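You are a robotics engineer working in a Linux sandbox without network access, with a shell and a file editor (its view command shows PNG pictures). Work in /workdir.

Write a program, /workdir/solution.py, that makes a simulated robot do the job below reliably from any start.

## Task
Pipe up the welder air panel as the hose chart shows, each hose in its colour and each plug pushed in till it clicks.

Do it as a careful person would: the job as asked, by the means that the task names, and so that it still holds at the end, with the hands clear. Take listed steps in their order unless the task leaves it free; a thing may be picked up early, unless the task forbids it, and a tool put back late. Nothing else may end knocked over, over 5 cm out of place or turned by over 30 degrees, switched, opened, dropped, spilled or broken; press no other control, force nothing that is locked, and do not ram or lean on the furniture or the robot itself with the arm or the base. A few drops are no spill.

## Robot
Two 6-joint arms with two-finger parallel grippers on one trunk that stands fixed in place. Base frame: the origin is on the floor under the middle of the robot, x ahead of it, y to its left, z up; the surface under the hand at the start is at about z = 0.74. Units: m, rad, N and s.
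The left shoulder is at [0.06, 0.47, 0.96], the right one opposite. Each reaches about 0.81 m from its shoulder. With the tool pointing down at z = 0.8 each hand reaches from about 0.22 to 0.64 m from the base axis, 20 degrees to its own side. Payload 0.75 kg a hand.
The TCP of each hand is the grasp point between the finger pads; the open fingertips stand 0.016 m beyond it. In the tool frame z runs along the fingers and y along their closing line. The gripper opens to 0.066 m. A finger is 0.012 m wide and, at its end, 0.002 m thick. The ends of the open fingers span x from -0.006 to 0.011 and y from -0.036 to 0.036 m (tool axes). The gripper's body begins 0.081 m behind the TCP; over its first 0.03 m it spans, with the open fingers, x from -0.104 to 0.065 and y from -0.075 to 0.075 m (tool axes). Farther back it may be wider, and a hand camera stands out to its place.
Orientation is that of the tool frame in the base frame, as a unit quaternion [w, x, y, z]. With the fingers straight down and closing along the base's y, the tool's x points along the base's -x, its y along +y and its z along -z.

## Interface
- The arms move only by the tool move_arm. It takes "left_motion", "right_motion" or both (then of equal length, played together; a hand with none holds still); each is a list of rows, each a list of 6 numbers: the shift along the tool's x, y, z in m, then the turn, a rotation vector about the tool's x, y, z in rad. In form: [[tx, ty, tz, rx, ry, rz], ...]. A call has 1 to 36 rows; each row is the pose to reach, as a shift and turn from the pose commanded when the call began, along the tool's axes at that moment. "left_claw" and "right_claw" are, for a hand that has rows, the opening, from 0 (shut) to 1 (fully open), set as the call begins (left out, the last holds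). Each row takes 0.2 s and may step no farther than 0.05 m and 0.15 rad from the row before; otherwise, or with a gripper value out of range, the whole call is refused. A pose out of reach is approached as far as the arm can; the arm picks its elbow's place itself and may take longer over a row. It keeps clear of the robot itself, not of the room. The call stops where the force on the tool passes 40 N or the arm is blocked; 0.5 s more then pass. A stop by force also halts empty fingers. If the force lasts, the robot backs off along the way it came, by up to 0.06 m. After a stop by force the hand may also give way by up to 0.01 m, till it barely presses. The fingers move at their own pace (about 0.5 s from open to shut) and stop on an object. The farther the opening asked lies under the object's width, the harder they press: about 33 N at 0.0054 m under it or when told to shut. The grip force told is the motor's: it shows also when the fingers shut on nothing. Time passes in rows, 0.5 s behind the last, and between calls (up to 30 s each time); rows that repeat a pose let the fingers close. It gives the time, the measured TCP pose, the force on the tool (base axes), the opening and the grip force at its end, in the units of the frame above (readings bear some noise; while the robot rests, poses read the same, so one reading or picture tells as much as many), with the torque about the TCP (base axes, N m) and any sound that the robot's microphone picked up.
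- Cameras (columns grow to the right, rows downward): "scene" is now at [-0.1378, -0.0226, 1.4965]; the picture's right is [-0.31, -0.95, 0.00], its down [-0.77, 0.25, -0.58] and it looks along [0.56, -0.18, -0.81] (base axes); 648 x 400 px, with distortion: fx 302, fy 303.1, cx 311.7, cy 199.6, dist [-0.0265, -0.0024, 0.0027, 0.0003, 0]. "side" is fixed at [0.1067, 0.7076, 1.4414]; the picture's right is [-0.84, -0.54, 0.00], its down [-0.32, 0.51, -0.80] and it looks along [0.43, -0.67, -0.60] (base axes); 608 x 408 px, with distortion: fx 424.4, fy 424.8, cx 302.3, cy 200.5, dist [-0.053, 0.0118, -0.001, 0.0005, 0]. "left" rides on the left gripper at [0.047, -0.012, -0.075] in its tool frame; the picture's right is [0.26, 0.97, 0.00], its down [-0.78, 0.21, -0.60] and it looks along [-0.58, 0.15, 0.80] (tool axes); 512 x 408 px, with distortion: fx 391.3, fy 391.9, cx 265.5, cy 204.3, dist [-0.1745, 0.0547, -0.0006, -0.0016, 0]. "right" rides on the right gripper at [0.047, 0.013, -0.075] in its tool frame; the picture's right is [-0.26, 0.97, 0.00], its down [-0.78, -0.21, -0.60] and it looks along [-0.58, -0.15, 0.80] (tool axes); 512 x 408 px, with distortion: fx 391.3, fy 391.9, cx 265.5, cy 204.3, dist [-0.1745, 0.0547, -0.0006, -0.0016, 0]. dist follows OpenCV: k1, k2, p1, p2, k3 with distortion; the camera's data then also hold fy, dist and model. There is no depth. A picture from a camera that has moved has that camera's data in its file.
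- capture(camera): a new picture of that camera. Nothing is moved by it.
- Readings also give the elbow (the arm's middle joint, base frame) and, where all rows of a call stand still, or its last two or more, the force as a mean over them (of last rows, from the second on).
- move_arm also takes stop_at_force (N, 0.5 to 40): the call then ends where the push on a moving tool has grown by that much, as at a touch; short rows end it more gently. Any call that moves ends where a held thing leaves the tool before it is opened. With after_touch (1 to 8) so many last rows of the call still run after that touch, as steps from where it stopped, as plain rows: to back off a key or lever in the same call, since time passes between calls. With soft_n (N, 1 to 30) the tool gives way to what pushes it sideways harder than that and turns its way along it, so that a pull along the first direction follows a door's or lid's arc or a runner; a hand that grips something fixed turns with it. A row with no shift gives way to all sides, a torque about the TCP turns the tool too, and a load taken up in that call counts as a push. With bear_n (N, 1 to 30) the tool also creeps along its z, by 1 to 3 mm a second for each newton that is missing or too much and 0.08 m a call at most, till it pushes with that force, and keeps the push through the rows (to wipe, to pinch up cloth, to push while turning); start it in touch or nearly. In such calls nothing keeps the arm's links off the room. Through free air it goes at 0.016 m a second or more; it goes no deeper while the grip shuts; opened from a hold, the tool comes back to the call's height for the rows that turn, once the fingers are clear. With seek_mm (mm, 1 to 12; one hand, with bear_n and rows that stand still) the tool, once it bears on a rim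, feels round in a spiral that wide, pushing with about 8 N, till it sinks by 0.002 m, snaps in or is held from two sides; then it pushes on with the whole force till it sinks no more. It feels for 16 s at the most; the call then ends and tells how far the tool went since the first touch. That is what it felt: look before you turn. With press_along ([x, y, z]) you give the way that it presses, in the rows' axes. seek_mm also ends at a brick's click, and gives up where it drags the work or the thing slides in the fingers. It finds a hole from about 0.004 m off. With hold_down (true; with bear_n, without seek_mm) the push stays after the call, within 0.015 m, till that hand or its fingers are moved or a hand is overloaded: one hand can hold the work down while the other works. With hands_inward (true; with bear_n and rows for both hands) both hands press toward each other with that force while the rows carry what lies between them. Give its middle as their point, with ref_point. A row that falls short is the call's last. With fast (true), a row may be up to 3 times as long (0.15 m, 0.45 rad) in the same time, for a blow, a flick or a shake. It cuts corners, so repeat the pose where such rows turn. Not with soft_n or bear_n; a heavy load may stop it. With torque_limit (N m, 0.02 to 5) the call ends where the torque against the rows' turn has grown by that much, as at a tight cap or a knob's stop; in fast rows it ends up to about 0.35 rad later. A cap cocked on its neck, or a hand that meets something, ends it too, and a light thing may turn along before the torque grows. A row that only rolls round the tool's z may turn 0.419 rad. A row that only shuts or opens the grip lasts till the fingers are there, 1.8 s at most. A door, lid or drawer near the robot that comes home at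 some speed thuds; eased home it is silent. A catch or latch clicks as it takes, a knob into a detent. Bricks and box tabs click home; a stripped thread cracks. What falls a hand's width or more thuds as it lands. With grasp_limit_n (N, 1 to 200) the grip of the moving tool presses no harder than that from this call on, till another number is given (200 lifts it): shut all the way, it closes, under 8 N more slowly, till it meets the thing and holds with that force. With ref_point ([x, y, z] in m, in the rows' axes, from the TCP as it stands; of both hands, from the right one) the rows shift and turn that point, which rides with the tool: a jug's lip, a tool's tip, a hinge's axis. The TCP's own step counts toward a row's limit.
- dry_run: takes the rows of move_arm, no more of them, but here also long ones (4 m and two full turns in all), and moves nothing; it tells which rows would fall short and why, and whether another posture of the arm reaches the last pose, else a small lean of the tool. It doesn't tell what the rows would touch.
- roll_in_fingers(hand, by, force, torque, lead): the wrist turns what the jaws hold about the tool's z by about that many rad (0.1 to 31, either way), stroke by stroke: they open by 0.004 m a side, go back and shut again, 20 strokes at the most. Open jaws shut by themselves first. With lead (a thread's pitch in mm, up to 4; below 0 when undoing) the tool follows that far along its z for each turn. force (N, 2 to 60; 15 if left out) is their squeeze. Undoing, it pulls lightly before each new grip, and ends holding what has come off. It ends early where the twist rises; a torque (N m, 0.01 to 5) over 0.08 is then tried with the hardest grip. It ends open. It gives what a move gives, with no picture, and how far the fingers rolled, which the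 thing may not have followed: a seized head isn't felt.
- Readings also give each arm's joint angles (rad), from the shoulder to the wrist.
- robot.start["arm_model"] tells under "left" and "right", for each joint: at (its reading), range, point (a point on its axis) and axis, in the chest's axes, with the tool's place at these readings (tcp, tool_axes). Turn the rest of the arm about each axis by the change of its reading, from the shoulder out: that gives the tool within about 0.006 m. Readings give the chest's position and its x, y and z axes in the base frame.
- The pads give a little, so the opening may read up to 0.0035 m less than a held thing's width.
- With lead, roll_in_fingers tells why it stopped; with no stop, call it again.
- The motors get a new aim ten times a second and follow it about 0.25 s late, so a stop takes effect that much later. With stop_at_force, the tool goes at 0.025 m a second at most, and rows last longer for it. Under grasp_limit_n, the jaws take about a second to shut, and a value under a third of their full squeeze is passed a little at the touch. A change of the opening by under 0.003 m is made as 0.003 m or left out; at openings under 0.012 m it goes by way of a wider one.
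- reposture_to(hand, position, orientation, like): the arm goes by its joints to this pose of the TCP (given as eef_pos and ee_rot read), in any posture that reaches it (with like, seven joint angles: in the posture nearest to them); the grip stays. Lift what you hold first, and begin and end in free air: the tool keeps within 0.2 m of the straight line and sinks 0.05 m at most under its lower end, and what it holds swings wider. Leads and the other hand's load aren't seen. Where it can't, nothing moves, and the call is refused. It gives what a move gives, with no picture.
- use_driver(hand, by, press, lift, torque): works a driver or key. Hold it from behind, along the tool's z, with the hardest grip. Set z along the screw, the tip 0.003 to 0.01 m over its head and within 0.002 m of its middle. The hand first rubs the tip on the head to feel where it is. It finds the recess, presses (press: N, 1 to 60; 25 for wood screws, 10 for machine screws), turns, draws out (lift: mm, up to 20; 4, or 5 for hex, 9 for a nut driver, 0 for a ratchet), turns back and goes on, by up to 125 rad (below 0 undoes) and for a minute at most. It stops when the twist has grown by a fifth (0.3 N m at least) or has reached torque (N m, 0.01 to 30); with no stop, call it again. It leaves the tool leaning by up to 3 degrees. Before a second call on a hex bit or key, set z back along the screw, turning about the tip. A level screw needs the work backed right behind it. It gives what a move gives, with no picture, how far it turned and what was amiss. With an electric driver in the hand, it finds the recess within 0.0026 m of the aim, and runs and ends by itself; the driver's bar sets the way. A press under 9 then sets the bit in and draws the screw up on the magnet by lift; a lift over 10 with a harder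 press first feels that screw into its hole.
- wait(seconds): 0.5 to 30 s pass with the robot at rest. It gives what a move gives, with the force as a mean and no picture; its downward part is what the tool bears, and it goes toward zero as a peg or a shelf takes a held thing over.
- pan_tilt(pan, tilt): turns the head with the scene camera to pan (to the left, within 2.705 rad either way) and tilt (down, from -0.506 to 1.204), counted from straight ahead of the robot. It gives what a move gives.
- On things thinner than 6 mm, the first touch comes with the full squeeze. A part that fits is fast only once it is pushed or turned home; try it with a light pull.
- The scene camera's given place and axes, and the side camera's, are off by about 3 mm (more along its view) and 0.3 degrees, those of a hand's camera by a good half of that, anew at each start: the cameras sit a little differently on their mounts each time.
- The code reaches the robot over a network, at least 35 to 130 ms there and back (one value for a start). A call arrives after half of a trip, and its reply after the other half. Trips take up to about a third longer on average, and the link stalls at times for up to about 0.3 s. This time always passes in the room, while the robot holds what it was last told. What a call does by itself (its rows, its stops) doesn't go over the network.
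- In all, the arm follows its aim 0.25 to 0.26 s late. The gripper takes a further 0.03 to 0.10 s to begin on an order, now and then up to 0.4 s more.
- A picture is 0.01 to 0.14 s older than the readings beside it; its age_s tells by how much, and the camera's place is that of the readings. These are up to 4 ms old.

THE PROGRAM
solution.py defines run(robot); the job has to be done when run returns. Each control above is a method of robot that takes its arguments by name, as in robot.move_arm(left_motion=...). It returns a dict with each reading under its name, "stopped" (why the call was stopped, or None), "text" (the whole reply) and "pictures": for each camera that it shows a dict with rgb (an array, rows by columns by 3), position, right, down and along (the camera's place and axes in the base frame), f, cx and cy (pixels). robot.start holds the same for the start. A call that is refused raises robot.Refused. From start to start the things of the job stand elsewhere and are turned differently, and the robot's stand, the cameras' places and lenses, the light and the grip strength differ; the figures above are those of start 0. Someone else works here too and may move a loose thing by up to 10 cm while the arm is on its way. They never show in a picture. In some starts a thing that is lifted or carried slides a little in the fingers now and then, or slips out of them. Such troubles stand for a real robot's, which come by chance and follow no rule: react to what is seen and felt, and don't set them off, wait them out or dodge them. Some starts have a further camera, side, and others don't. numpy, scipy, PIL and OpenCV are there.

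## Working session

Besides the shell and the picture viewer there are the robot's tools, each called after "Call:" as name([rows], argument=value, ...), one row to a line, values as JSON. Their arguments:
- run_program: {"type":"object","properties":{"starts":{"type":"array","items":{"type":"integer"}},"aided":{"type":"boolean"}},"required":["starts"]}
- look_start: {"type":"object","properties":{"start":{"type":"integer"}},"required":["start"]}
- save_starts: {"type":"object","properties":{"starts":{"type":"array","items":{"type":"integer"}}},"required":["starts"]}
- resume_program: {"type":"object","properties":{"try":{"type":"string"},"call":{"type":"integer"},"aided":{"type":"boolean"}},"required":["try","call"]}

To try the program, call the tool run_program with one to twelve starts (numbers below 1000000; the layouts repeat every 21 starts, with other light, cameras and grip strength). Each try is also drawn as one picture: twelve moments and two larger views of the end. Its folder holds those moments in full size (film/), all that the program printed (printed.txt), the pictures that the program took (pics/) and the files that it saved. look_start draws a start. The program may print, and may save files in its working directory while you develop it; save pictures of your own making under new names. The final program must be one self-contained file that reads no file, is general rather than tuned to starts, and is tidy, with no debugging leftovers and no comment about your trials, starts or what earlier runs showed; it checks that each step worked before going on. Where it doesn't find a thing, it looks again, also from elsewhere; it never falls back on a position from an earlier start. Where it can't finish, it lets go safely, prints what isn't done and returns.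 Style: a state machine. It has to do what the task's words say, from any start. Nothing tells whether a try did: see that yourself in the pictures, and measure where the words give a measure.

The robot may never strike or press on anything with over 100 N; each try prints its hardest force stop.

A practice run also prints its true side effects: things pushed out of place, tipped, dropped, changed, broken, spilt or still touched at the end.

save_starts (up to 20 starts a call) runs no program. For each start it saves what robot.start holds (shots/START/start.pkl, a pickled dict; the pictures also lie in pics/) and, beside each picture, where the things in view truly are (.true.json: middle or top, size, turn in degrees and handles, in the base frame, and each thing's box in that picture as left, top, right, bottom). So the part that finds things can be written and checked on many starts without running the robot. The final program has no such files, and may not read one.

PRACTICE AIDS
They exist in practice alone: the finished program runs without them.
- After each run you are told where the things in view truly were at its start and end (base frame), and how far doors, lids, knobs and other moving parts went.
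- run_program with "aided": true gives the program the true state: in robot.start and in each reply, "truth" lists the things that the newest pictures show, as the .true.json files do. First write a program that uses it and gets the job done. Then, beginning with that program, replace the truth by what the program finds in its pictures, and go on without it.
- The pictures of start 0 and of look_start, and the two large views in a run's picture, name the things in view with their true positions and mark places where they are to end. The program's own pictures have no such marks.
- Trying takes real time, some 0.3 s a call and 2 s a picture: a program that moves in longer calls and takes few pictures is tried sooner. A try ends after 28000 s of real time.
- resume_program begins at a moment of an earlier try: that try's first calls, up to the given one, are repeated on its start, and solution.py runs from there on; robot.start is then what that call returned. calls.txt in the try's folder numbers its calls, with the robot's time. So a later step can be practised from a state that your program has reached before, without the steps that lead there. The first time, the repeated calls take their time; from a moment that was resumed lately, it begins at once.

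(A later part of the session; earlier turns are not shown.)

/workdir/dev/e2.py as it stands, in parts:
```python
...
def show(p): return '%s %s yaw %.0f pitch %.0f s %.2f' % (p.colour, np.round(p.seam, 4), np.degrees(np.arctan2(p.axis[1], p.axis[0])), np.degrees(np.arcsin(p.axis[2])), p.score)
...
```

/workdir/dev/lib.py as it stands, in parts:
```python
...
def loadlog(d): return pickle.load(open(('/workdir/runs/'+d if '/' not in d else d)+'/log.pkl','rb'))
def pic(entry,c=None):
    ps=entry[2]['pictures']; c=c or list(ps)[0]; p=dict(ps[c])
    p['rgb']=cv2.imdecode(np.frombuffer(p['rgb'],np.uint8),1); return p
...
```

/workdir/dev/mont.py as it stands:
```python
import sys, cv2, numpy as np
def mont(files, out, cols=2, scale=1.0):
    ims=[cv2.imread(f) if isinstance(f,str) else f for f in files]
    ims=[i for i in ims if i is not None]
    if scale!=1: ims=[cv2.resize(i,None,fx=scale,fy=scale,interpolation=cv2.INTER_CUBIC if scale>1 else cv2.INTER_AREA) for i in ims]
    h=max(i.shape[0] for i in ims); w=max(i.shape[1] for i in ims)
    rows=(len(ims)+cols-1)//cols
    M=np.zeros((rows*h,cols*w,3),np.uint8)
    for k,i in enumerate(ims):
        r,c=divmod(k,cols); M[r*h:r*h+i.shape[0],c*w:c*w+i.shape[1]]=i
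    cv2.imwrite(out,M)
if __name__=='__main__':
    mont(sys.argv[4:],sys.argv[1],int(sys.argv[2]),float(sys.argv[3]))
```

```bash
cd /workdir; cat src/a_base.py src/c_arm.py; cat dev/lib.py
```

```text
"""Pipes up the welder air panel as its hose chart shows.

The head camera finds the panel and reads the chart. The hand cameras find the plugs, and the
blue rings of the ports serve to calibrate each arm's joint readings while it works.
"""
import itertools

import cv2
import numpy as np
from scipy import ndimage
from scipy.linalg import block_diag
from scipy.optimize import least_squares
from scipy.spatial.transform import Rotation

MM = 0.001
UP = np.array([0.0, 0.0, 1.0])
HANDS = ("left", "right")
COLOURS = ("red", "blue", "yellow", "green", "black")

# The bench and the panel's make: ports per block from left to right, and their spacing.
TABLE_Z = 0.74
BLOCKS = (2, 3, 1, 4, 1, 3, 2)
PORT_PITCH, BLOCK_PITCH, PORT_HEIGHT, RING_RADIUS = 42 * MM, 54 * MM, 52 * MM, 10.6 * MM
PANEL_TOP = 0.14

# A plug, along its axis from the seam between the coloured sleeve and the steel barrel.
PLUG_RADIUS = 8 * MM
BOOT_END, SLEEVE_END, BARREL_END, TIP = -26 * MM, -18 * MM, 12 * MM, 28 * MM

# The hull of one finger in tool axes, with y counted outward from its pad.
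FINGER = MM * np.array([[7, 0, 17], [7, 1.5, 17], [-3, 0, 16.5], [-22, 5, -50], [-22, 30, -50],
                        [20, 30, -50], [15, 3, -50]])
FULL_OPENING = 66 * MM


class Trouble(Exception):
    """A step did not work out."""


# ---------------------------------------------------------------- geometry

def unit(v):
    return v / np.maximum(np.linalg.norm(v, axis=-1, keepdims=True), 1e-12)


def turn(vector):
    return cv2.Rodrigues(np.array(vector, float))[0]


def turn_vector(matrix):
    return Rotation.from_matrix(matrix).as_rotvec()


def pose(rotation=np.eye(3), position=(0, 0, 0)):
    result = np.eye(4)
    result[:3, :3], result[:3, 3] = rotation, position
    return result


def place(frame, points):
    return np.asarray(points, float) @ frame[:3, :3].T + frame[:3, 3]


def shifted(frame, shift):
    return pose(frame[:3, :3], frame[:3, 3] + shift)


def between(first, second, share):
    spin = turn_vector(first[:3, :3].T @ second[:3, :3])
    return pose(first[:3, :3] @ turn(spin * share), first[:3, 3] + share * (second - first)[:3, 3])


def heading(yaw, pitch=0.0):
    yaw, pitch = np.broadcast_arrays(yaw, pitch)
    return np.stack([np.cos(yaw) * np.cos(pitch), np.sin(yaw) * np.cos(pitch), np.sin(pitch)], -1)


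def upright(axis):
    """The axes (forward, left, up) of a thing that points along axis."""
    left = unit(np.cross(UP, axis))
    return np.column_stack([axis, left, np.cross(axis, left)])


def sample(image, pixels):
    """Bilinear samples of an image at pixels of any shape (..., 2)."""
    flat = pixels.reshape(-1, 2).astype(np.float32)
    count = len(flat)
    grid = np.resize(flat, (count // 512 + 1, 512, 2))
    values = cv2.remap(image, grid, None, cv2.INTER_LINEAR, borderMode=cv2.BORDER_REPLICATE)
    return values.reshape((-1,) + image.shape[2:])[:count].reshape(pixels.shape[:-1] + image.shape[2:])


class Plug:
    """Where a plug is: its seam and the way that it points."""

    def __init__(self, colour, seam, axis, score=0.0):
        self.colour, self.seam, self.axis, self.score = colour, np.array(seam), unit(np.array(axis)), score

    def at(self, along):
        return self.seam + along * self.axis

    def moved(self, frame):
        return Plug(self.colour, place(frame, self.seam), frame[:3, :3] @ self.axis, self.score)


class Panel:
    """The row of ports; its frame has x into the ports, y to the left and z up."""

    STEPS = [step for size in BLOCKS for step in [BLOCK_PITCH] + [PORT_PITCH] * (size - 1)]
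    SIDEWAYS = np.cumsum(STEPS).mean() - np.cumsum(STEPS)

    def __init__(self, x, y, yaw, z):
        self.frame = pose(turn(UP * yaw), (x, y, z))
        self.inward, self.left = self.frame[:3, 0], self.frame[:3, 1]
        self.middle = self.frame[:3, 3]
        self.ports = self.middle + self.SIDEWAYS[:, None] * self.left

    def local(self, points):
        return (points - self.middle) @ self.frame[:3, :3]


# ---------------------------------------------------------------- pictures

class View:
    """A picture, its camera, and per colour a map of how much each pixel has it."""

    def __init__(self, picture):
        self.rgb = np.asarray(picture["rgb"], np.float32) / 255
        axes = np.column_stack([picture["right"], picture["down"], picture["along"]])
        self.frame = pose(Rotation.from_matrix(axes).as_matrix(), picture["position"])
        self.focal = np.array([picture["f"], picture.get("fy", picture["f"])], float)
        self.centre = np.array([picture["cx"], picture["cy"]], float)
        self.lens = np.array(picture.get("dist", np.zeros(5)), float)
        self.size = np.array(self.rgb.shape[1::-1])
        self.open = np.ones(self.rgb.shape[:2], np.float32)
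        self.open[[0, 1, -2, -1]] = self.open[:, [0, 1, -2, -1]] = 0
        self.maps = {}

    @property
    def eye(self):
        return self.frame[:3, 3]

    def distort(self, x, y):
        k1, k2, p1, p2, k3 = self.lens
        r2 = np.minimum(x * x + y * y, 2.0)
        scale = 1 + r2 * (k1 + r2 * (k2 + r2 * k3))
        return (x * scale + 2 * p1 * x * y + p2 * (r2 + 2 * x * x),
                y * scale + p1 * (r2 + 2 * y * y) + 2 * p2 * x * y)

    def project(self, points, frame=None):
        frame = self.frame if frame is None else frame
        seen = (points - frame[:3, 3]) @ frame[:3, :3]
        depth = np.maximum(seen[..., 2], 1e-3)
        x, y = np.clip(seen[..., 0] / depth, -3, 3), np.clip(seen[..., 1] / depth, -3, 3)
        return np.stack(self.distort(x, y), -1) * self.focal + self.centre

    def rays(self, pixels):
        wanted = (np.asarray(pixels, float) - self.centre) / self.focal
        ideal = wanted.copy()
        for _ in range(8):
            ideal += wanted - np.stack(self.distort(ideal[..., 0], ideal[..., 1]), -1)
        return unit(np.concatenate([ideal, np.ones_like(ideal[..., :1])], -1)) @ self.frame[:3, :3].T

    def on_plane(self, pixels, point, normal):
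        rays = self.rays(pixels)
        return self.eye + rays * (((point - self.eye) @ normal) / (rays @ normal))[..., None]

    def visible(self, pixels):
        return sample(self.open, pixels) > 0.99

    def hide(self, points, margin):
        """Blanks out the convex body with these corners, grown by margin pixels."""
        pairs = np.array(list(itertools.combinations(points, 2)))
        edges = pairs[:, :1] + np.linspace(0, 1, 9)[:, None] * (pairs[:, 1:] - pairs[:, :1])
        hull = cv2.convexHull(self.project(edges.reshape(-1, 3)).astype(np.int32))
        cv2.fillConvexPoly(self.open, hull, 0)
        cv2.polylines(self.open, [hull], True, 0, 2 * margin + 1)

    def colour(self, name):
        if name not in self.maps:
            smooth = cv2.GaussianBlur(self.rgb, (0, 0), 0.6)
            self.maps[name] = colour_share(smooth, name, np.percentile(smooth[::4, ::4, 1], 88))
        return self.maps[name]


def colour_share(rgb, name, white):
    """From 0 to 1, how surely pixels have this hose colour; white is the level of a light surface."""
    red, green, blue = rgb[..., 0], rgb[..., 1], rgb[..., 2]
    top = np.maximum(np.maximum(red, green), blue)
    if name == "black":
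        level = (top + 1.2 * (top - np.minimum(np.minimum(red, green), blue))) / white
        return np.clip((0.72 - level) / 0.3, 0, 1).astype(np.float32)
    lead, low, high = {"red": (red - np.maximum(green, blue), 0.22, 0.52),
                       "blue": (blue - np.maximum(red, green), 0.12, 0.38),
                       "green": (green - np.maximum(red, blue), 0.08, 0.32),
                       "yellow": (np.minimum(red, green) - blue, 0.3, 0.58)}[name]
    return np.clip((lead / (top + 0.03) - low) / (high - low), 0, 1).astype(np.float32)


# ---------------------------------------------------------------- the arms

class Chain:
    """The kinematics of one arm, over its six joints that move."""

    def __init__(self, model, start):
        self.used = [j for j, (low, high) in enumerate(model["range"]) if high > low]
        chest = pose(np.array(start["chest axes"]).T, start["chest position"])
        self.rest = np.array(model["at"])[self.used]
        self.low, self.high = np.array(model["range"])[self.used].T
        self.points = place(chest, model["point"])[self.used]
        self.axes = unit(np.array(model["axis"])[self.used]) @ chest[:3, :3].T
        self.tool = chest @ pose(Rotation.from_matrix(np.array(model["tool_axes"]).T).as_matrix(), model["tcp"])

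    def frames(self, joints):
        frames = [np.eye(4)]
        for point, axis, angle in zip(self.points, self.axes, joints - self.rest):
            spin = turn(axis * angle)
            frames.append(frames[-1] @ pose(spin, point - spin @ point))
        return np.array(frames)

    def forward(self, joints):
        return self.frames(joints)[-1] @ self.tool

    def inverse(self, goal, joints):
        """Joint angles for a tool pose, searched from joints, or None."""
        joints = np.array(joints, float)
        for _ in range(30):
            frames = self.frames(joints)
            tool = frames[-1] @ self.tool
            miss = np.append((goal - tool)[:3, 3], cv2.Rodrigues(goal[:3, :3] @ tool[:3, :3].T)[0])
            if np.abs(miss).max() < 2e-5:
                return joints
            axes = np.einsum("jab,jb->ja", frames[:-1, :3, :3], self.axes)
            points = np.einsum("jab,jb->ja", frames[:-1, :3, :3], self.points) + frames[:-1, :3, 3]
            slopes = np.vstack([np.cross(axes, tool[:3, 3] - points).T, axes.T])
            step = np.linalg.solve(slopes.T @ slopes + 1e-5 * np.eye(6), slopes.T @ miss)
            joints = np.clip(joints + step / max(1.0, np.abs(step).max() / 0.4), self.low, self.high)
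        return None


class Calibration:
    """A Kalman filter over the panel's place and, per arm, the joints' zero errors and the camera's seat."""

    PANEL = np.array([8 * MM, 7 * MM, 0.012, 1.5 * MM])
    ARM = np.array([0.025, 0.01, 0.01, 0.05, 0.04, 0.05] + [2 * MM] * 3 + [0.003] * 3)
    PLAY = np.array([0.0015, 0.0015, 0.0015, 0.003, 0.003, 0.003])

    def __init__(self, panel):
        self.state = np.concatenate([panel, np.zeros(24)])
        self.spread = np.diag(np.concatenate([self.PANEL, self.ARM, self.ARM]) ** 2)

    @property
    def panel(self):
        return Panel(*self.state[:4])

    @staticmethod
    def slots(hand):
        return 4 + 12 * HANDS.index(hand) + np.arange(12)

    def zeros(self, hand):
        return self.state[self.slots(hand)[:6]]

    def locate(self, arm, view):
        """Learns from the rings in a hand picture and sets the picture's camera where it truly is.

        Gives the number of rings used and the tool's true pose.
        """
        slots = np.concatenate([np.arange(4), self.slots(arm.hand)])
        prior = np.append(self.state[slots], np.zeros(6))
        spread = np.diag(np.append(np.zeros(16), self.PLAY ** 2))
        spread[:16, :16] = self.spread[np.ix_(slots, slots)]

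        def tool(values):
            return arm.chain.forward(arm.joints + values[4:10] + values[16:])

        def camera(values):
            return tool(values) @ pose(turn(values[13:16]), values[10:13]) @ arm.mount

        def expected(values):
            ports, frame = Panel(*values[:4]).ports, camera(values)
            distances = np.linalg.norm(ports - frame[:3, 3], axis=1)
            return np.column_stack([view.project(ports, frame), np.log(distances)]).ravel()

        def fit(rings, values):
            rows = np.concatenate([3 * port + np.arange(3) for port in rings])
            readings = np.concatenate([ring[0] for ring in rings.values()])
            noise = block_diag(*[ring[1] for ring in rings.values()])
            for _ in range(3):
                slopes = jacobian(expected, values)[rows]
                surprise = readings - expected(values)[rows] + slopes @ (values - prior)
                weight = np.linalg.inv(slopes @ spread @ slopes.T + noise)
                values = prior + spread @ slopes.T @ weight @ surprise
            return surprise @ weight @ surprise, values, slopes, weight, surprise

        view.frame = camera(prior)
        for corners in arm.fingers(tool(prior)):
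            view.hide(corners, 4)
        panel = self.panel
        spots = spot_rings(view, panel)
        seen = [(spot, measure_ring(view, panel, place(panel.frame, np.append(0, spot)))) for spot in spots]
        seen = [(spot, ring) for spot, ring in seen if ring is not None]
        namings = set()
        for shift in np.arange(-0.05, 0.051, 0.004):
            misses = np.abs(np.array([spot[0] + shift for spot, _ in seen])[:, None] - Panel.SIDEWAYS)
            namings.add(tuple((k, row.argmin()) for k, row in enumerate(misses) if row.min() < 0.012))
        fits = []
        for naming in namings - {()}:
            rings = {port: seen[k][1] for k, port in naming}
            cost, *rest = fit(rings, prior)
            if cost < 25 + 8 * len(rings):
                fits.append((cost - 20 * len(rings), rings, rest))
        if not fits:
            return 0, tool(prior)
        _, rings, (values, slopes, weight, surprise) = min(fits, key=lambda entry: entry[0])
        gain = self.spread[:, slots] @ slopes[:, :16].T @ weight
        self.state = self.state + gain @ surprise
        self.spread = self.spread - gain @ slopes[:, :16] @ self.spread[slots]
        view.frame = camera(values)
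        return len(rings), tool(values)


class Arm:
    """One arm: what it reads, where it truly is, and moves in true poses."""

    # How far each joint trails its aim when it rises and when it falls.
    LAG = np.array([[4, 10, 10, 5, 5, 5], [-4, -28, -8, -5, -5, -5]]) * 1e-3

    def __init__(self, robot, hand):
        self.robot, self.hand = robot, hand
        self.side = 1 if hand == "left" else -1
        self.chain = Chain(robot.start["arm_model"][hand], robot.start)
        self.calibration = None
        self.lag = self.LAG.copy()
        self.take(robot.start)
        self.aim = self.read
        self.mount = np.linalg.inv(self.read) @ View(robot.start["pictures"][hand]).frame

    def take(self, reply):
        w, x, y, z = reply[self.hand + "_ee_rot"]
        self.joints = np.array(reply[self.hand + "_joint angles"])[self.chain.used]
        self.settle_at(pose(Rotation.from_quat([x, y, z, w]).as_matrix(), reply[self.hand + "_eef_pos"]))
        self.gap = reply[self.hand + "_finger_gap"]
        self.force = np.array(reply[self.hand + "_ft_force"])

    def settle_at(self, read):
        joints = self.chain.inverse(read, self.joints)
        self.read, self.joints = read, self.joints if joints is None else joints

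    @property
    def zeros(self):
        return np.zeros(6) if self.calibration is None else self.calibration.zeros(self.hand)

    @property
    def tool(self):
        return self.chain.forward(self.joints + self.zeros)

    def fingers(self, tool):
        return [place(tool, (FINGER + [0, self.gap / 2, 0]) * [1, side, 1]) for side in (-1, 1)]

    def solve(self, goal, joints=None):
        """The joint readings at which the tool is truly at goal, or None."""
        found = self.chain.inverse(goal, (self.joints if joints is None else joints) + self.zeros)
        return None if found is None else found - self.zeros

    def jump(self, goal):
        """Goes to a read pose by the joints, after which the commanded pose is known exactly."""
        x, y, z, w = Rotation.from_matrix(goal[:3, :3]).as_quat()
        like = np.zeros(7)
        like[self.chain.used] = self.chain.inverse(goal, self.joints)
        self.take(self.robot.reposture_to(hand=self.hand, position=goal[:3, 3].tolist(),
                                          orientation=[float(w), float(x), float(y), float(z)], like=like.tolist()))
        self.aim = goal

    def send(self, aims, opening=None, **options):
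        """Commands read poses, one a row."""
        steps = [np.linalg.inv(self.aim) @ aim for aim in aims]
        options[self.hand + "_motion"] = [np.append(step[:3, 3], turn_vector(step[:3, :3])).tolist() for step in steps]
        if opening is not None:
            options[self.hand + "_claw"] = float(np.clip(opening / FULL_OPENING, 0, 1))
        reply = self.robot.move_arm(**options)
        self.take(reply)
        self.aim = self.read if "now the measured one" in reply["text"] else aims[-1]
        return reply

    def move(self, goals, step=0.035, opening=None, rest=0, **options):
        """Moves the tool through true poses in straight lines, leading each joint by its lag."""
        start = joints = self.joints
        lead = self.chain.inverse(self.aim, joints) - joints
        way, tool, aims = np.zeros(6), self.tool, [self.aim]
        for goal in goals:
            for share in shares(tool, goal, step, 0.11):
                ahead = self.solve(between(tool, goal, share), joints)
                if ahead is None:
                    raise Trouble("the way is out of reach")
                change = ahead - joints
                way = np.where(np.abs(change) > 7e-4, np.sign(change), way)
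                lead = np.where(way > 0, self.lag[0], np.where(way < 0, self.lag[1], lead))
                joints, aim = ahead, self.chain.forward(ahead + lead)
                aims += [between(aims[-1], aim, part) for part in shares(aims[-1], aim, 0.048, 0.145)]
            tool = goal
        aims = aims[1:] + aims[-1:] * rest
        for first in range(0, len(aims), 36):
            reply = self.send(aims[first:first + 36], opening, **options)
            if reply["stopped"]:
                return reply
        moved = (np.abs(self.joints - start) > 1e-3) & (np.abs(joints - self.joints) < 0.02)
        for row, sign in enumerate((1, -1)):
            self.lag[row] += np.where(moved & (way == sign), 0.7 * (joints + lead - self.joints - self.lag[row]), 0)
        print("   move", self.hand[0], np.round(goal[:3, 3], 3), "err", np.round(1000 * (self.tool - goal)[:3, 3], 1), "q", np.round(1000 * (self.joints - joints)).astype(int), "way", way.astype(int), "F", self.force, "t", reply["clock"])
        return reply

    def look(self):
        """A picture from the hand's camera, placed where it truly is, with the tool's true pose."""
        view = View(self.robot.capture(camera=self.hand)["pictures"][self.hand])
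        self.settle_at(view.frame @ np.linalg.inv(self.mount))
        view.rings, view.tool = self.calibration.locate(self, view)
        return view


def shares(first, second, step, angle):
    """Equal parts of the way between two poses, none longer than step or turning more than angle."""
    spin = np.linalg.norm(turn_vector(first[:3, :3].T @ second[:3, :3]))
    count = int(np.ceil(max(np.linalg.norm((second - first)[:3, 3]) / step, spin / angle, 1e-6)))
    return np.arange(1, count + 1) / count


import sys,glob,pickle,time,json
sys.path.insert(0,'/workdir/dev')
import importlib.util
open('/workdir/dev/_core.py','w').write(''.join(open(f).read() for f in sorted(glob.glob('/workdir/src/[a-z]_*.py'))))
from _core import *
from mont import mont
np.set_printoptions(precision=4,suppress=True,linewidth=170)
def loadlog(d): return pickle.load(open(('/workdir/runs/'+d if '/' not in d else d)+'/log.pkl','rb'))
def pic(entry,c=None):
    ps=entry[2]['pictures']; c=c or list(ps)[0]; p=dict(ps[c])
    p['rgb']=cv2.imdecode(np.frombuffer(p['rgb'],np.uint8),1); return p
class Fake:
    def __init__(s,start): s.start=start
def bgr(view): return np.ascontiguousarray((view.rgb[...,::-1]*255).astype(np.uint8))
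def draw(im,view,plug,k=1,text=None):
    pts,_,c=outline(plug,view.eye)
    for u,cc in zip(view.project(pts),c): cv2.circle(im,tuple(np.round(((u+.5)*k-.5)*8).astype(int)),8,(255,0,255) if cc else (255,255,0),-1,cv2.LINE_AA,3)
    cv2.putText(im,text or '%.2f'%plug.score,tuple((view.project(plug.seam)*k+[15,0]).astype(int)),0,0.5,(0,0,255),1)
def tplugs(truth):
    out=[]
    for t in truth:
        if 'plug' in t['name']:
            a=heading(np.radians(t['yaw']+90),np.radians(90-t['tilt'])); out.append(Plug(t['name'].split()[0],np.array(t['centre'])-0.001*a,a))
    return out
```

```bash
cd /workdir; cut -c1-260 runs/004_start1/trace.txt | head -130
```

```text
  #4 capture scene 
   move l [0.31  0.359 0.95 ] err [-1.7  1.1 -3.4] q [-1  7  5 -1  1  5] way [ 1  1 -1 -1 -1  1] F [-6.2  3.  -0.5] t 7.0
  #6 capture left 
   move l [0.31  0.179 0.95 ] err [-0.9  2.1 -4.1] q [-4  1 13  4 -9 -8] way [ 1  1 -1  1  1  1] F [-6.4  7.  -1.6] t 9.1
  #8 capture left 
red [0.4641 0.4172 0.7475] yaw 10 pitch 0 s 0.96
red [0.472  0.3694 0.7476] yaw 10 pitch -0 s 0.95
blue [0.4145 0.2118 0.747 ] yaw -16 pitch 0 s 0.93
blue [0.4279 0.2581 0.7473] yaw -15 pitch 0 s 0.91
JOB left 2 red [0.472  0.3694 0.7476] yaw 10 pitch -0 s 0.95
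   move l [0.419 0.36  0.799] err [-4.5  0.4 -5.7] q [ 5 12  7 -6  0 24] way [-1  1  1 -1 -1  1] F [ 0.3 -1.   2.2] t 11.6
  #10 capture left 
   red [0.4739 0.3678 0.7471] yaw 8 pitch 3 s 0.95 0
   move l [0.435 0.362 0.782] err [ 4.4 -0.9  2.1] q [  3   2 -13  17  10   6] way [-1  1 -1 -1  1  1] F [-4.8  1.8  4.1] t 12.6
  #12 capture left 
   red [0.4736 0.3685 0.7481] yaw 8 pitch 3 s 0.94 1
   move l [0.46  0.367 0.759] err [1.9 0.  1.7] q [-1 -2 -3  2  1 -7] way [-1  1 -1 -1 -1  1] F [-5.6  1.   5. ] t 14.0
   move l [0.46  0.367 0.759] err [ 1.3 -1.6  0.8] q [  1   0  -2 -18  -2  10] way [ 1  1  1 -1 -1  1] F [3.  2.8 5.3] t 14.8
   gap 0.0146
  #16 capture left 
   held [ 3.1 -0.8 -1.6] [-3.5 11.8] score 0.68 found 0.62 rings 0
   move l [0.48  0.252 0.803] err [ 1.6  8.6 -2. ] q [-15   2   5  -3   4   2] way [-1  1 -1 -1 -1  1] F [-6.2 10.2  4. ] t 19.1
  #18 capture left 
   held [-1.7 -0.9 -0.1] [-0.3  1.5] score 0.71 found 0.88 rings 0
   tip [-29.6   8.6  -1.9]
   move l [0.5   0.253 0.804] err [-0.1 -2.9  1.5] q [  6   0  -7  13   8 -14] way [-1  1 -1  1  1 -1] F [-7.2  3.7  2.3] t 20.2
  #20 capture left 
   held [2.8 0.3 0.2] [-2.3 23.5] score 0.79 found 0.47 rings 0
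   tip [-9.7 -2.9 12.4]
   move l [0.509 0.251 0.809] err [ 0.6  1.1 -1.4] q [  1   2   3 -10  -6   3] way [-1  1 -1  1  1 -1] F [-9.9  4.4  0.6] t 22.1
  #22 capture left 
   held [-1.7 -1.  -0. ] [-0.6  1.7] score 0.73 found 0.96 rings 1
   tip [ -9.2  -0.2 -10.1]
   move l [0.516 0.253 0.804] err [ -4.1   5.4 -11.5] q [ -7  20   2  29   6 -22] way [ 1 -1  1 -1 -1  1] F [ 8.3 -5.1 -4.9] t 23.6
   tip [ -0.5   5.9 -12.8] 0.0149
   move l [0.524 0.253 0.804] err [-10.5  -3.8  -6.4] q [16  1 17 19  3 -7] way [ 0 -1 -1 -1  0 -1] F [-17.3   6.   -3.5] t 25.3
   tip [ 1.2 -4.1 -7.3] 0.0149
   move l [0.53  0.253 0.804] err [-15.1  -4.6 -18.3] q [ 21  23  22   4  -5 -11] way [-1  1 -1  0  0 -1] F [-30.7   4.9   7.2] t 26.9
   tip [  2.4  -5.6 -19.8] 0.015
   move l [0.535 0.253 0.804] err [-19.7  -4.3 -16.6] q [27 14 26 26 17 -5] way [-1 -1 -1  1  1 -1] F [-29.7   3.   -2.7] t 28.9
   tip [  2.6  -4.4 -18.7] 0.0149
   move l [0.54  0.253 0.804] err [-23.4  -4.8 -15.2] q [30  3 39 30 18 -3] way [-1  0 -1 -1 -1 -1] F [-37.    6.9  -1.2] t 31.1
   tip [  3.8  -4.9 -17.4] 0.0151
   move l [0.545 0.253 0.804] err [-24.1  -4.3 -28. ] q [ 29  35  28  30  14 -13] way [-1  1 -1 -1 -1 -1] F [-32.2   5.8   0.5] t 33.5
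   tip [  8.   -4.5 -30.9] 0.015
  #29 capture left 
   move l [0.521 0.248 0.775] err [18.6  8.6  8.6] q [-29   1 -23 -46 -17  20] way [0 0 0 0 0 0] F [-2.2  2.1 -0.4] t 35.1
   move l [0.509 0.257 0.834] err [ -3.4   1.4 -10.5] q [ 1 20  1  5  2  1] way [ 1 -1  1  1  1 -1] F [ 7.1 -4.5 -4.4] t 36.1
  #32 capture left 
   move l [0.36  0.326 0.93 ] err [-1.3  1.6  0.3] q [ -1 -12  13  -3 -11  -6] way [-1 -1  1  1  1 -1] F [ 6.9 -3.8 -1.4] t 38.2
  #34 capture left 
JOB left 1 red [0.5318 0.2736 0.7477] yaw 10 pitch 1 s 0.96
   move l [0.479 0.264 0.798] err [-1.2  1.6 -5.9] q [ -5  12  -4  25  -3 -22] way [ 1  1 -1 -1 -1  1] F [-5.3  4.8  3.8] t 40.2
  #36 capture left 
   red [0.5303 0.2773 0.7485] yaw 11 pitch 2 s 0.89 2
   move l [0.492 0.27  0.784] err [-2.8  1.  -3.3] q [ 2  4  6 -3  0  5] way [-1  1 -1 -1 -1  1] F [-6.5  3.6  3.9] t 41.2
  #38 capture left 
   red [0.5298 0.2742 0.749 ] yaw 10 pitch 3 s 0.91 1
   move l [0.516 0.272 0.76 ] err [-0.6 -0.1  0.8] q [ 1 -3  3 -2  1 -1] way [-1  1 -1 -1 -1  1] F [-8.7  3.4  6.1] t 42.8
   gap 0.0146
  #41 capture left 
   held [ 3.6 -0.5 -0.7] [-2.  15.4] score 0.72 found 0.86 rings 0
   move l [0.48  0.307 0.803] err [-1.3  0.7 -0.6] q [  0  -1   2  16   3 -16] way [-1  1 -1 -1 -1  1] F [-6.1  3.2  4.3] t 46.7
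  #43 capture left 
   held [ 0.3 -0.8 -0.2] [0.  4.1] score 0.69 found 0.80 rings 1
   tip [-30.7   0.1   0.5]
   move l [0.498 0.307 0.804] err [-2.   2.7 -2.7] q [ -1   3   5 -10   5  14] way [-1  1 -1  1  1 -1] F [-7.2  2.2  3. ] t 47.9
  #45 capture left 
   held [ 2.1 -0.7 -0.5] [-0.9  9.5] score 0.69 found 0.78 rings 0
   tip [-12.5   2.5  -1.1]
   move l [0.506 0.307 0.806] err [-0.5  0.1 -1.1] q [ 0  1  2 -1 -3  0] way [-1  1 -1  1  1 -1] F [-8.2  2.3  2. ] t 49.0
  #47 capture left 
   held [ 3.9 -0.4 -0.3] [-1.8 20.8] score 0.72 found 0.78 rings 0
   tip [-3.2 -0.4  4.6]
  #48 move_arm  the left tool went since the first touch: [0.0021, -0.0053, -0.0014]
   tip [ 6.8 -5.  -1.8] [-16.5   2.    9. ] 67.0 0.0146
  #49 capture left 
   move l [0.484 0.307 0.858] err [-2.9 -3.  -3.3] q [ 6  7  0 10  4  1] way [ 1 -1  1  1  1  0] F [ 8.3 -3.4 -3.5] t 70.1
  #53 capture left 
   move l [0.36  0.231 0.93 ] err [ 1.1 -1.2  3.2] q [ 2 -5 -5 -2  1 17] way [ 1 -1 -1  1  1  1] F [ 0.9 -0.1 -6. ] t 72.0
  #55 capture left 
JOB left 3 blue [0.4155 0.2118 0.7468] yaw -16 pitch 2 s 0.95
   move l [0.364 0.227 0.797] err [ 0.7 -0.6  0.6] q [-1  0 -2  4 -1  0] way [ 1  1  1 -1 -1  1] F [ 0.6 -0.7  2.6] t 74.1
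  #57 capture left 
   blue [0.417  0.2118 0.7476] yaw -16 pitch 3 s 0.92 3
   move l [0.38  0.223 0.782] err [ 0.7 -1.4  0.4] q [  3   2  -4   4   5 -11] way [-1  1 -1 -1  1  1] F [-3.5  4.1  3.8] t 75.1
  #59 capture left 
   blue [0.4163 0.212  0.7482] yaw -16 pitch 2 s 0.91 3
   move l [0.403 0.216 0.759] err [0.8 0.6 0.3] q [ -3  -1   2 -27  -1  20] way [-1  1 -1 -1 -1  1] F [-8.3  5.9  9.1] t 76.5
   gap 0.0146
  #62 capture left 
   held [-2.3 -0.6 -0.1] [0.3 2.8] score 0.69 found 0.96 rings 1
   move l [0.48  0.214 0.803] err [ 0.9  0.4 -0.3] q [ -1   2  -1 -20  -1   0] way [-1  1 -1 -1 -1  1] F [-6.8  2.7  3.8] t 80.5
  #64 capture left 
   held [-0.4 -0.6 -0.4] [-1.7 11.9] score 0.74 found 0.79 rings 2
   tip [-29.4  -0.4   5.2]
   move l [0.501 0.215 0.806] err [-0.9 -0.  -0.5] q [  3  -1   5 -11  -6   3] way [-1  1 -1  1  1 -1] F [-8.2  3.4  1.7] t 82.0
  #66 capture left 
   held [-1.6 -0.6 -0.3] [-0.5  6.7] score 0.68 found 0.89 rings 1
   tip [-14.   -0.7  -2.8]
   move l [0.509 0.215 0.804] err [-0.5  1.6 -0.8] q [ -3   1  -1   7   8 -11] way [ 1  0  1 -1 -1  1] F [ 1.6 -1.3  3.7] t 83.0
  #68 capture left 
   held [ 0.5 -0.8 -0.4] [-3.9 17.2] score 0.71 found 0.83 rings 0
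   tip [-3.1  1.   3.9]
   move l [0.518 0.215 0.807] err [ 0.5  1.3 -0.5] q [-4  2 -3  4  6 -6] way [-1  1 -1  1  1 -1] F [-9.5  3.9  1.7] t 84.3
   tip [ 4.4  1.3 -0.6] 0.0146
   move l [0.526 0.215 0.807] err [ -6.3   2.5 -11.1] q [ 1 17  5  0 12 -8] way [-1  1 -1 -1  1  0] F [-14.3   5.2   4. ] t 85.3
   tip [  5.3   2.3 -12.2] 0.0146
   move l [0.532 0.215 0.807] err [-12.1   2.  -11. ] q [ 5  6 23  7 11  1] way [-1  0 -1  0  0  1] F [-21.3   7.8   2.9] t 87.0
   tip [  5.3   2.1 -12.5] 0.0146
   move l [0.537 0.215 0.807] err [-16.3   1.  -20. ] q [12 22 25 -1 11  8] way [-1  1 -1 -1  0 -1] F [-33.9  11.6   7.6] t 88.8
   tip [  5.8   1.1 -22.1] 0.0146
   move l [0.542 0.215 0.807] err [-5.3 -1.8 -8.7] q [  7  10  12   2 -12   0] way [-1 -1 -1  0  0 -1] F [-10.1   1.9  -1.5] t 91.0
   tip [22.6 -1.9 -9.1] 0.0152
   move l [0.547 0.215 0.807] err [-8.8 -1.7 -6.2] q [ 10   0  19   1   0 -20] way [-1  1 -1  0  1  0] F [-22.2   7.7   9.1] t 92.5
   tip [23.9 -2.6 -6.8] 0.0149
  #75 capture left 
  #76 move_arm  stopped in row 1 (left hand): the force on the tool passed its limit at 40 N (the readings are from after the stop); the commanded pose is now the measured one
   move l [0.507 0.216 0.849] err [-0.4 -1.7  0.5] q [ 5 -1  1 -6 -4 19] way [ 1 -1  1 -1  1  1] F [ 8.9 -4.1 -3.8] t 94.5
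  #78 capture left 
   move l [0.36  0.369 0.93 ] err [-2.1 -4.   3.6] q [ 10 -19   9   8  -9  21] way [-1 -1  1 -1  1 -1] F [ 6.6 -3.  -1.5] t 96.7
  #80 capture left 
JOB left 0 blue [0.5129 0.2988 0.7481] yaw 8 pitch 0 s 0.83
   move l [0.46  0.291 0.799] err [ 0.5 -2.7  4.7] q [  6 -10  -2   7   6   8] way [ 1  1 -1 -1 -1  1] F [-5.5  3.   3.4] t 98.7
  #82 capture left 
   blue [0.513  0.3001 0.749 ] yaw 8 pitch 2 s 0.93 2
   move l [0.474 0.295 0.784] err [0.6 0.  1.2] q [-1 -2 -1  4  0 -8] way [-1  1 -1 -1 -1  1] F [-5.9  3.1  4.6] t 99.7
  #84 capture left 
   blue [0.5123 0.2998 0.7495] yaw 8 pitch 2 s 0.91 2
   move l [0.499 0.298 0.761] err [ 1.  -1.1  0.5] q [  2   1  -1 -19   0  16] way [-1  1 -1 -1 -1  1] F [-6.   1.9  5.4] t 101.5
```

View /workdir/runs/004_start1/film.png

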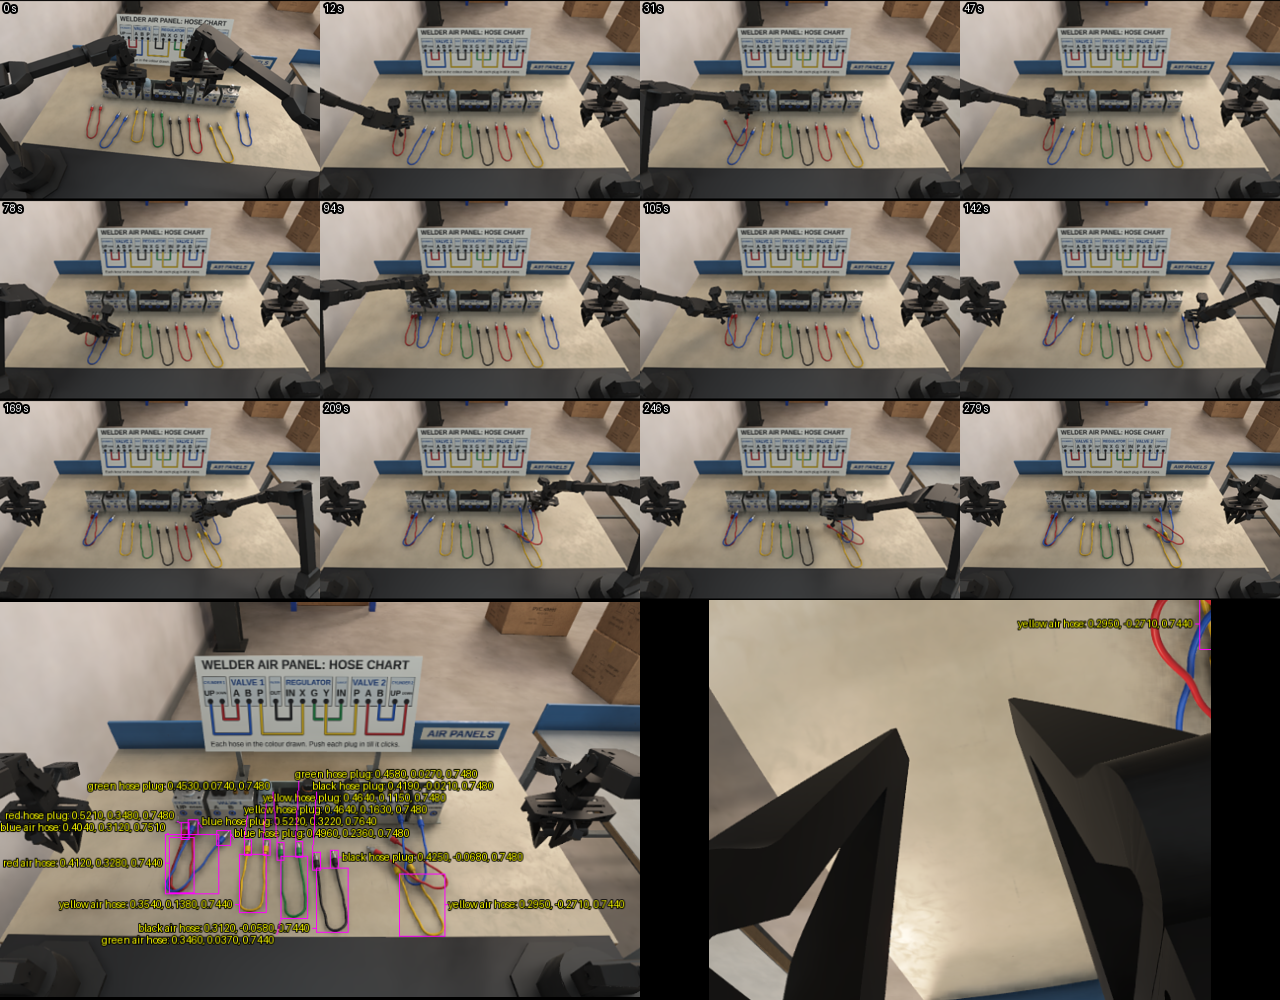

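```bash
cd /workdir; cat dev/mont.py; cut -c1-200 runs/004_start1/trace.txt | sed -n '130,400p' | grep -v "^   move"
```

```text
import sys, cv2, numpy as np
def mont(files, out, cols=2, scale=1.0):
    ims=[cv2.imread(f) if isinstance(f,str) else f for f in files]
    ims=[i for i in ims if i is not None]
    if scale!=1: ims=[cv2.resize(i,None,fx=scale,fy=scale,interpolation=cv2.INTER_CUBIC if scale>1 else cv2.INTER_AREA) for i in ims]
    h=max(i.shape[0] for i in ims); w=max(i.shape[1] for i in ims)
    rows=(len(ims)+cols-1)//cols
    M=np.zeros((rows*h,cols*w,3),np.uint8)
    for k,i in enumerate(ims):
        r,c=divmod(k,cols); M[r*h:r*h+i.shape[0],c*w:c*w+i.shape[1]]=i
    cv2.imwrite(out,M)
if __name__=='__main__':
    mont(sys.argv[4:],sys.argv[1],int(sys.argv[2]),float(sys.argv[3]))
   gap 0.0145
  #87 capture left 
   held [ 0.5 -0.8 -0.8] [-1.7  4.3] score 0.69 found 0.96 rings 1
  #88 move_arm  left hand out of reach, approached as far as the arm can: row 6 (row 6: the arm can't take that pose from this posture; short by 0.017 m and 0.052 rad)
  #89 capture left 
   held [-0.1 -0.7 -0.7] [-0.5  2.6] score 0.70 found 0.92 rings 1
   tip [-39.6 -10.5  18. ]
  #91 capture left 
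   held [ 4.3  1.9 -1. ] [ 2.2 14.7] score 0.76 found 0.53 rings 2
   tip [-17.9  -4.   35.8]
  #93 capture left 
   held [ 2.6 -0.7 -0.8] [-3.2 16. ] score 0.67 found 0.79 rings 1
   tip [-13.3 -10.4  36.3]
  #94 move_arm  the left tool went since the first touch: [0.0011, 0.0057, -0.0024]
   tip [ 5.  -6.3 30.9] [-18.9  -0.9  -1.3] 127.6 0.0144
  #95 capture left 
  #99 capture left 
  #102 capture right 
  #104 capture right 
blue [ 0.509 -0.389  0.748] yaw -4 pitch 2 s 0.96
blue [ 0.5044 -0.4372  0.7479] yaw -4 pitch 2 s 0.93
red [ 0.4426 -0.1223  0.7479] yaw 4 pitch 2 s 0.96
red [ 0.4448 -0.1708  0.7477] yaw 4 pitch 1 s 0.91
JOB right 14 blue [ 0.5044 -0.4372  0.7479] yaw -4 pitch 2 s 0.93
  #106 capture right 
   blue [ 0.4985 -0.4454  0.7488] yaw -5 pitch 2 s 0.90 0
  #108 capture right 
   blue [ 0.497  -0.4457  0.7483] yaw -5 pitch 2 s 0.87 0
   gap 0.0145
  #112 capture right 
   held [ 1.  -3.2  0. ] [-0.5  2.5] score 0.61 found 0.90 rings 0
  #114 capture right 
   held [ 0.6 -2.7  0.7] [0.  2.6] score 0.71 found 0.93 rings 1
   tip [-28.5   3.4   3.6]
  #116 capture right 
   held [ 1.6 -2.7  0.6] [-0.   3.1] score 0.74 found 0.92 rings 1
   tip [-12.9   0.8  -0.3]
  #118 capture right 
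   held [ 1.1 -2.7  0.8] [-0.3  2.6] score 0.74 found 1.00 rings 0
   tip [-4.  -0.3 -0.8]
   tip [ 3.4 -0.7 -1. ] 0.0143
   tip [ 5.6 -1.1 -8.9] 0.0145
   tip [  6.7  -1.1 -12.2] 0.0145
   tip [  7.7  -1.5 -13.3] 0.0146
   tip [ 13.6  -1.  -16.9] 0.0146
   tip [ 13.5  -1.4 -16.8] 0.0146
  #125 capture right 
  #128 capture right 
  #130 capture right 
JOB right 13 blue [ 0.5115 -0.2398  0.7478] yaw 21 pitch 2 s 0.97
  #132 capture right 
   blue [ 0.5119 -0.2392  0.7492] yaw 21 pitch 2 s 0.91 2
  #134 capture right 
   blue [ 0.511  -0.2394  0.7497] yaw 21 pitch 2 s 0.91 2
   gap 0.0143
  #138 capture right 
   held [ 3.2 -2.   0.3] [0.9 4.3] score 0.72 found 0.84 rings 0
  #140 capture right 
   held [ 3.9 -2.3  2.3] [ 4.3 25.6] score 0.69 found 0.64 rings 0
   tip [-28.6   0.4  15.7]
  #142 capture right 
   held [ 1.1 -1.6  1. ] [0.4 2.6] score 0.71 found 0.72 rings 1
   tip [-17.   -0.4 -12.9]
  #144 capture right 
   held [ 3.8 -2.1  0.4] [ 1.6 10.5] score 0.70 found 0.68 rings 0
   tip [-5.1 -3.1 -2.9]
  #145 move_arm  the right tool went since the first touch: [0.0132, -0.0003, -0.0059] | heard: snap | stopped in row 2 (right hand): it sank and bears again, or is held from two sides; the commanded 
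   tip [21.1  0.3 -0.9] [-2.7 -1.1  3.8] 184.6 0.0145
  #146 capture right 
  #150 capture right 
  #152 capture right 
JOB right 15 red [ 0.4448 -0.1708  0.7477] yaw 4 pitch 1 s 0.91
  #154 capture right 
   red [ 0.4425 -0.1723  0.7481] yaw 2 pitch 3 s 0.96 2
  #156 capture right 
   red [ 0.4413 -0.1723  0.7488] yaw 2 pitch 2 s 0.93 2
   gap 0.0143
  #160 capture right 
   held [ 1.7 -1.2  0.1] [-0.6  2.2] score 0.67 found 0.80 rings 1
  #161 move_arm  right hand out of reach, approached as far as the arm can: row 10 (row 10: the arm can't take that pose from this posture; short by 0.017 m and 0.035 rad)
  #162 capture right 
   held [ 0.9 -1.1  0.4] [0.3 1.8] score 0.63 found 0.68 rings 1
   tip [-54.5  29.9  20.3]
  #164 capture right 
   held [ 1.1 -2.5  1.6] [-0.6 13.8] score 0.61 found 0.60 rings 1
   tip [-37.   35.7  40.1]
  #166 capture right 
   held [ 3.1 -2.   1.1] [ 1.6 20.2] score 0.67 found 0.60 rings 1
   tip [-27.3  46.   39.2]
   tip [-19.7  46.   35.2] 0.0143
   tip [-16.8  44.2  25.9] 0.0142
   tip [-10.2  42.9  25.9] 0.0142
   tip [-5.  44.7 26.9] 0.0142
   tip [ 0.  47.2 27.2] 0.0142
   tip [ 2.8 47.3 28.5] 0.0142
  #173 capture right 
  #176 capture right 
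  #178 capture right 
JOB right 12 red [ 0.4448 -0.1842  0.7476] yaw 46 pitch -6 s 0.98
  #180 capture right 
   red [ 0.4443 -0.1839  0.7496] yaw 45 pitch -8 s 1.00 5
  #182 capture right 
   red [ 0.444  -0.1845  0.7498] yaw 46 pitch -8 s 1.00 5
   gap 0.0
  #186 capture right 
   held [ 0.3 -0.   0.2] [ 0.  -1.5] score -0.14 found 0.00 rings 0
  #188 capture right 
   held [ 0.6 -0.1  0.4] [ 0.1 -3.1] score -0.14 found 0.00 rings 2
   tip [-57.3  45.9  28.8]
  #190 capture right 
   held [-1.7 -0.2 -0.2] [0.1 0.7] score -0.14 found 0.08 rings 2
   tip [-44.7  45.   29.8]
  #192 capture right 
   held [-2.1  0.6 -1. ] [-0.4  6.4] score -0.14 found 0.16 rings 2
   tip [-34.4  44.3  31.9]
  #193 move_arm  the right tool went since the first touch: [0.0006, -0.0003, 0.0027]
   tip [29.9 49.2 31.4] [-4.5  3.1 -9.8] 272.8 0.0
  #194 capture right 
  #198 capture right 
  #200 capture scene 
```

```bash
cd /workdir; cat > dev/show.py <<'E'
from lib import *
# usage: show.py run out cols idx...
L=loadlog(sys.argv[1]); ims=[]
for i in sys.argv[4:]:
    im=np.ascontiguousarray(pic(L[int(i)])['rgb'][...,::-1]); cv2.putText(im,i,(5,25),0,0.8,(0,255,255),2); ims.append(im)
c=int(sys.argv[3]); h=max(i.shape[0] for i in ims); w=max(i.shape[1] for i in ims)
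ims=[cv2.copyMakeBorder(i,0,h-i.shape[0],0,w-i.shape[1],0) for i in ims]
while len(ims)%c: ims.append(ims[0]*0)
cv2.imwrite('/workdir/pics/'+sys.argv[2]+'.png',np.vstack([np.hstack(ims[k:k+c]) for k in range(0,len(ims),c)]))
E
cd dev; python show.py 004_start1 a 3 16 18 20 22 29 32 64 68 75
```

```text
(no output)
```

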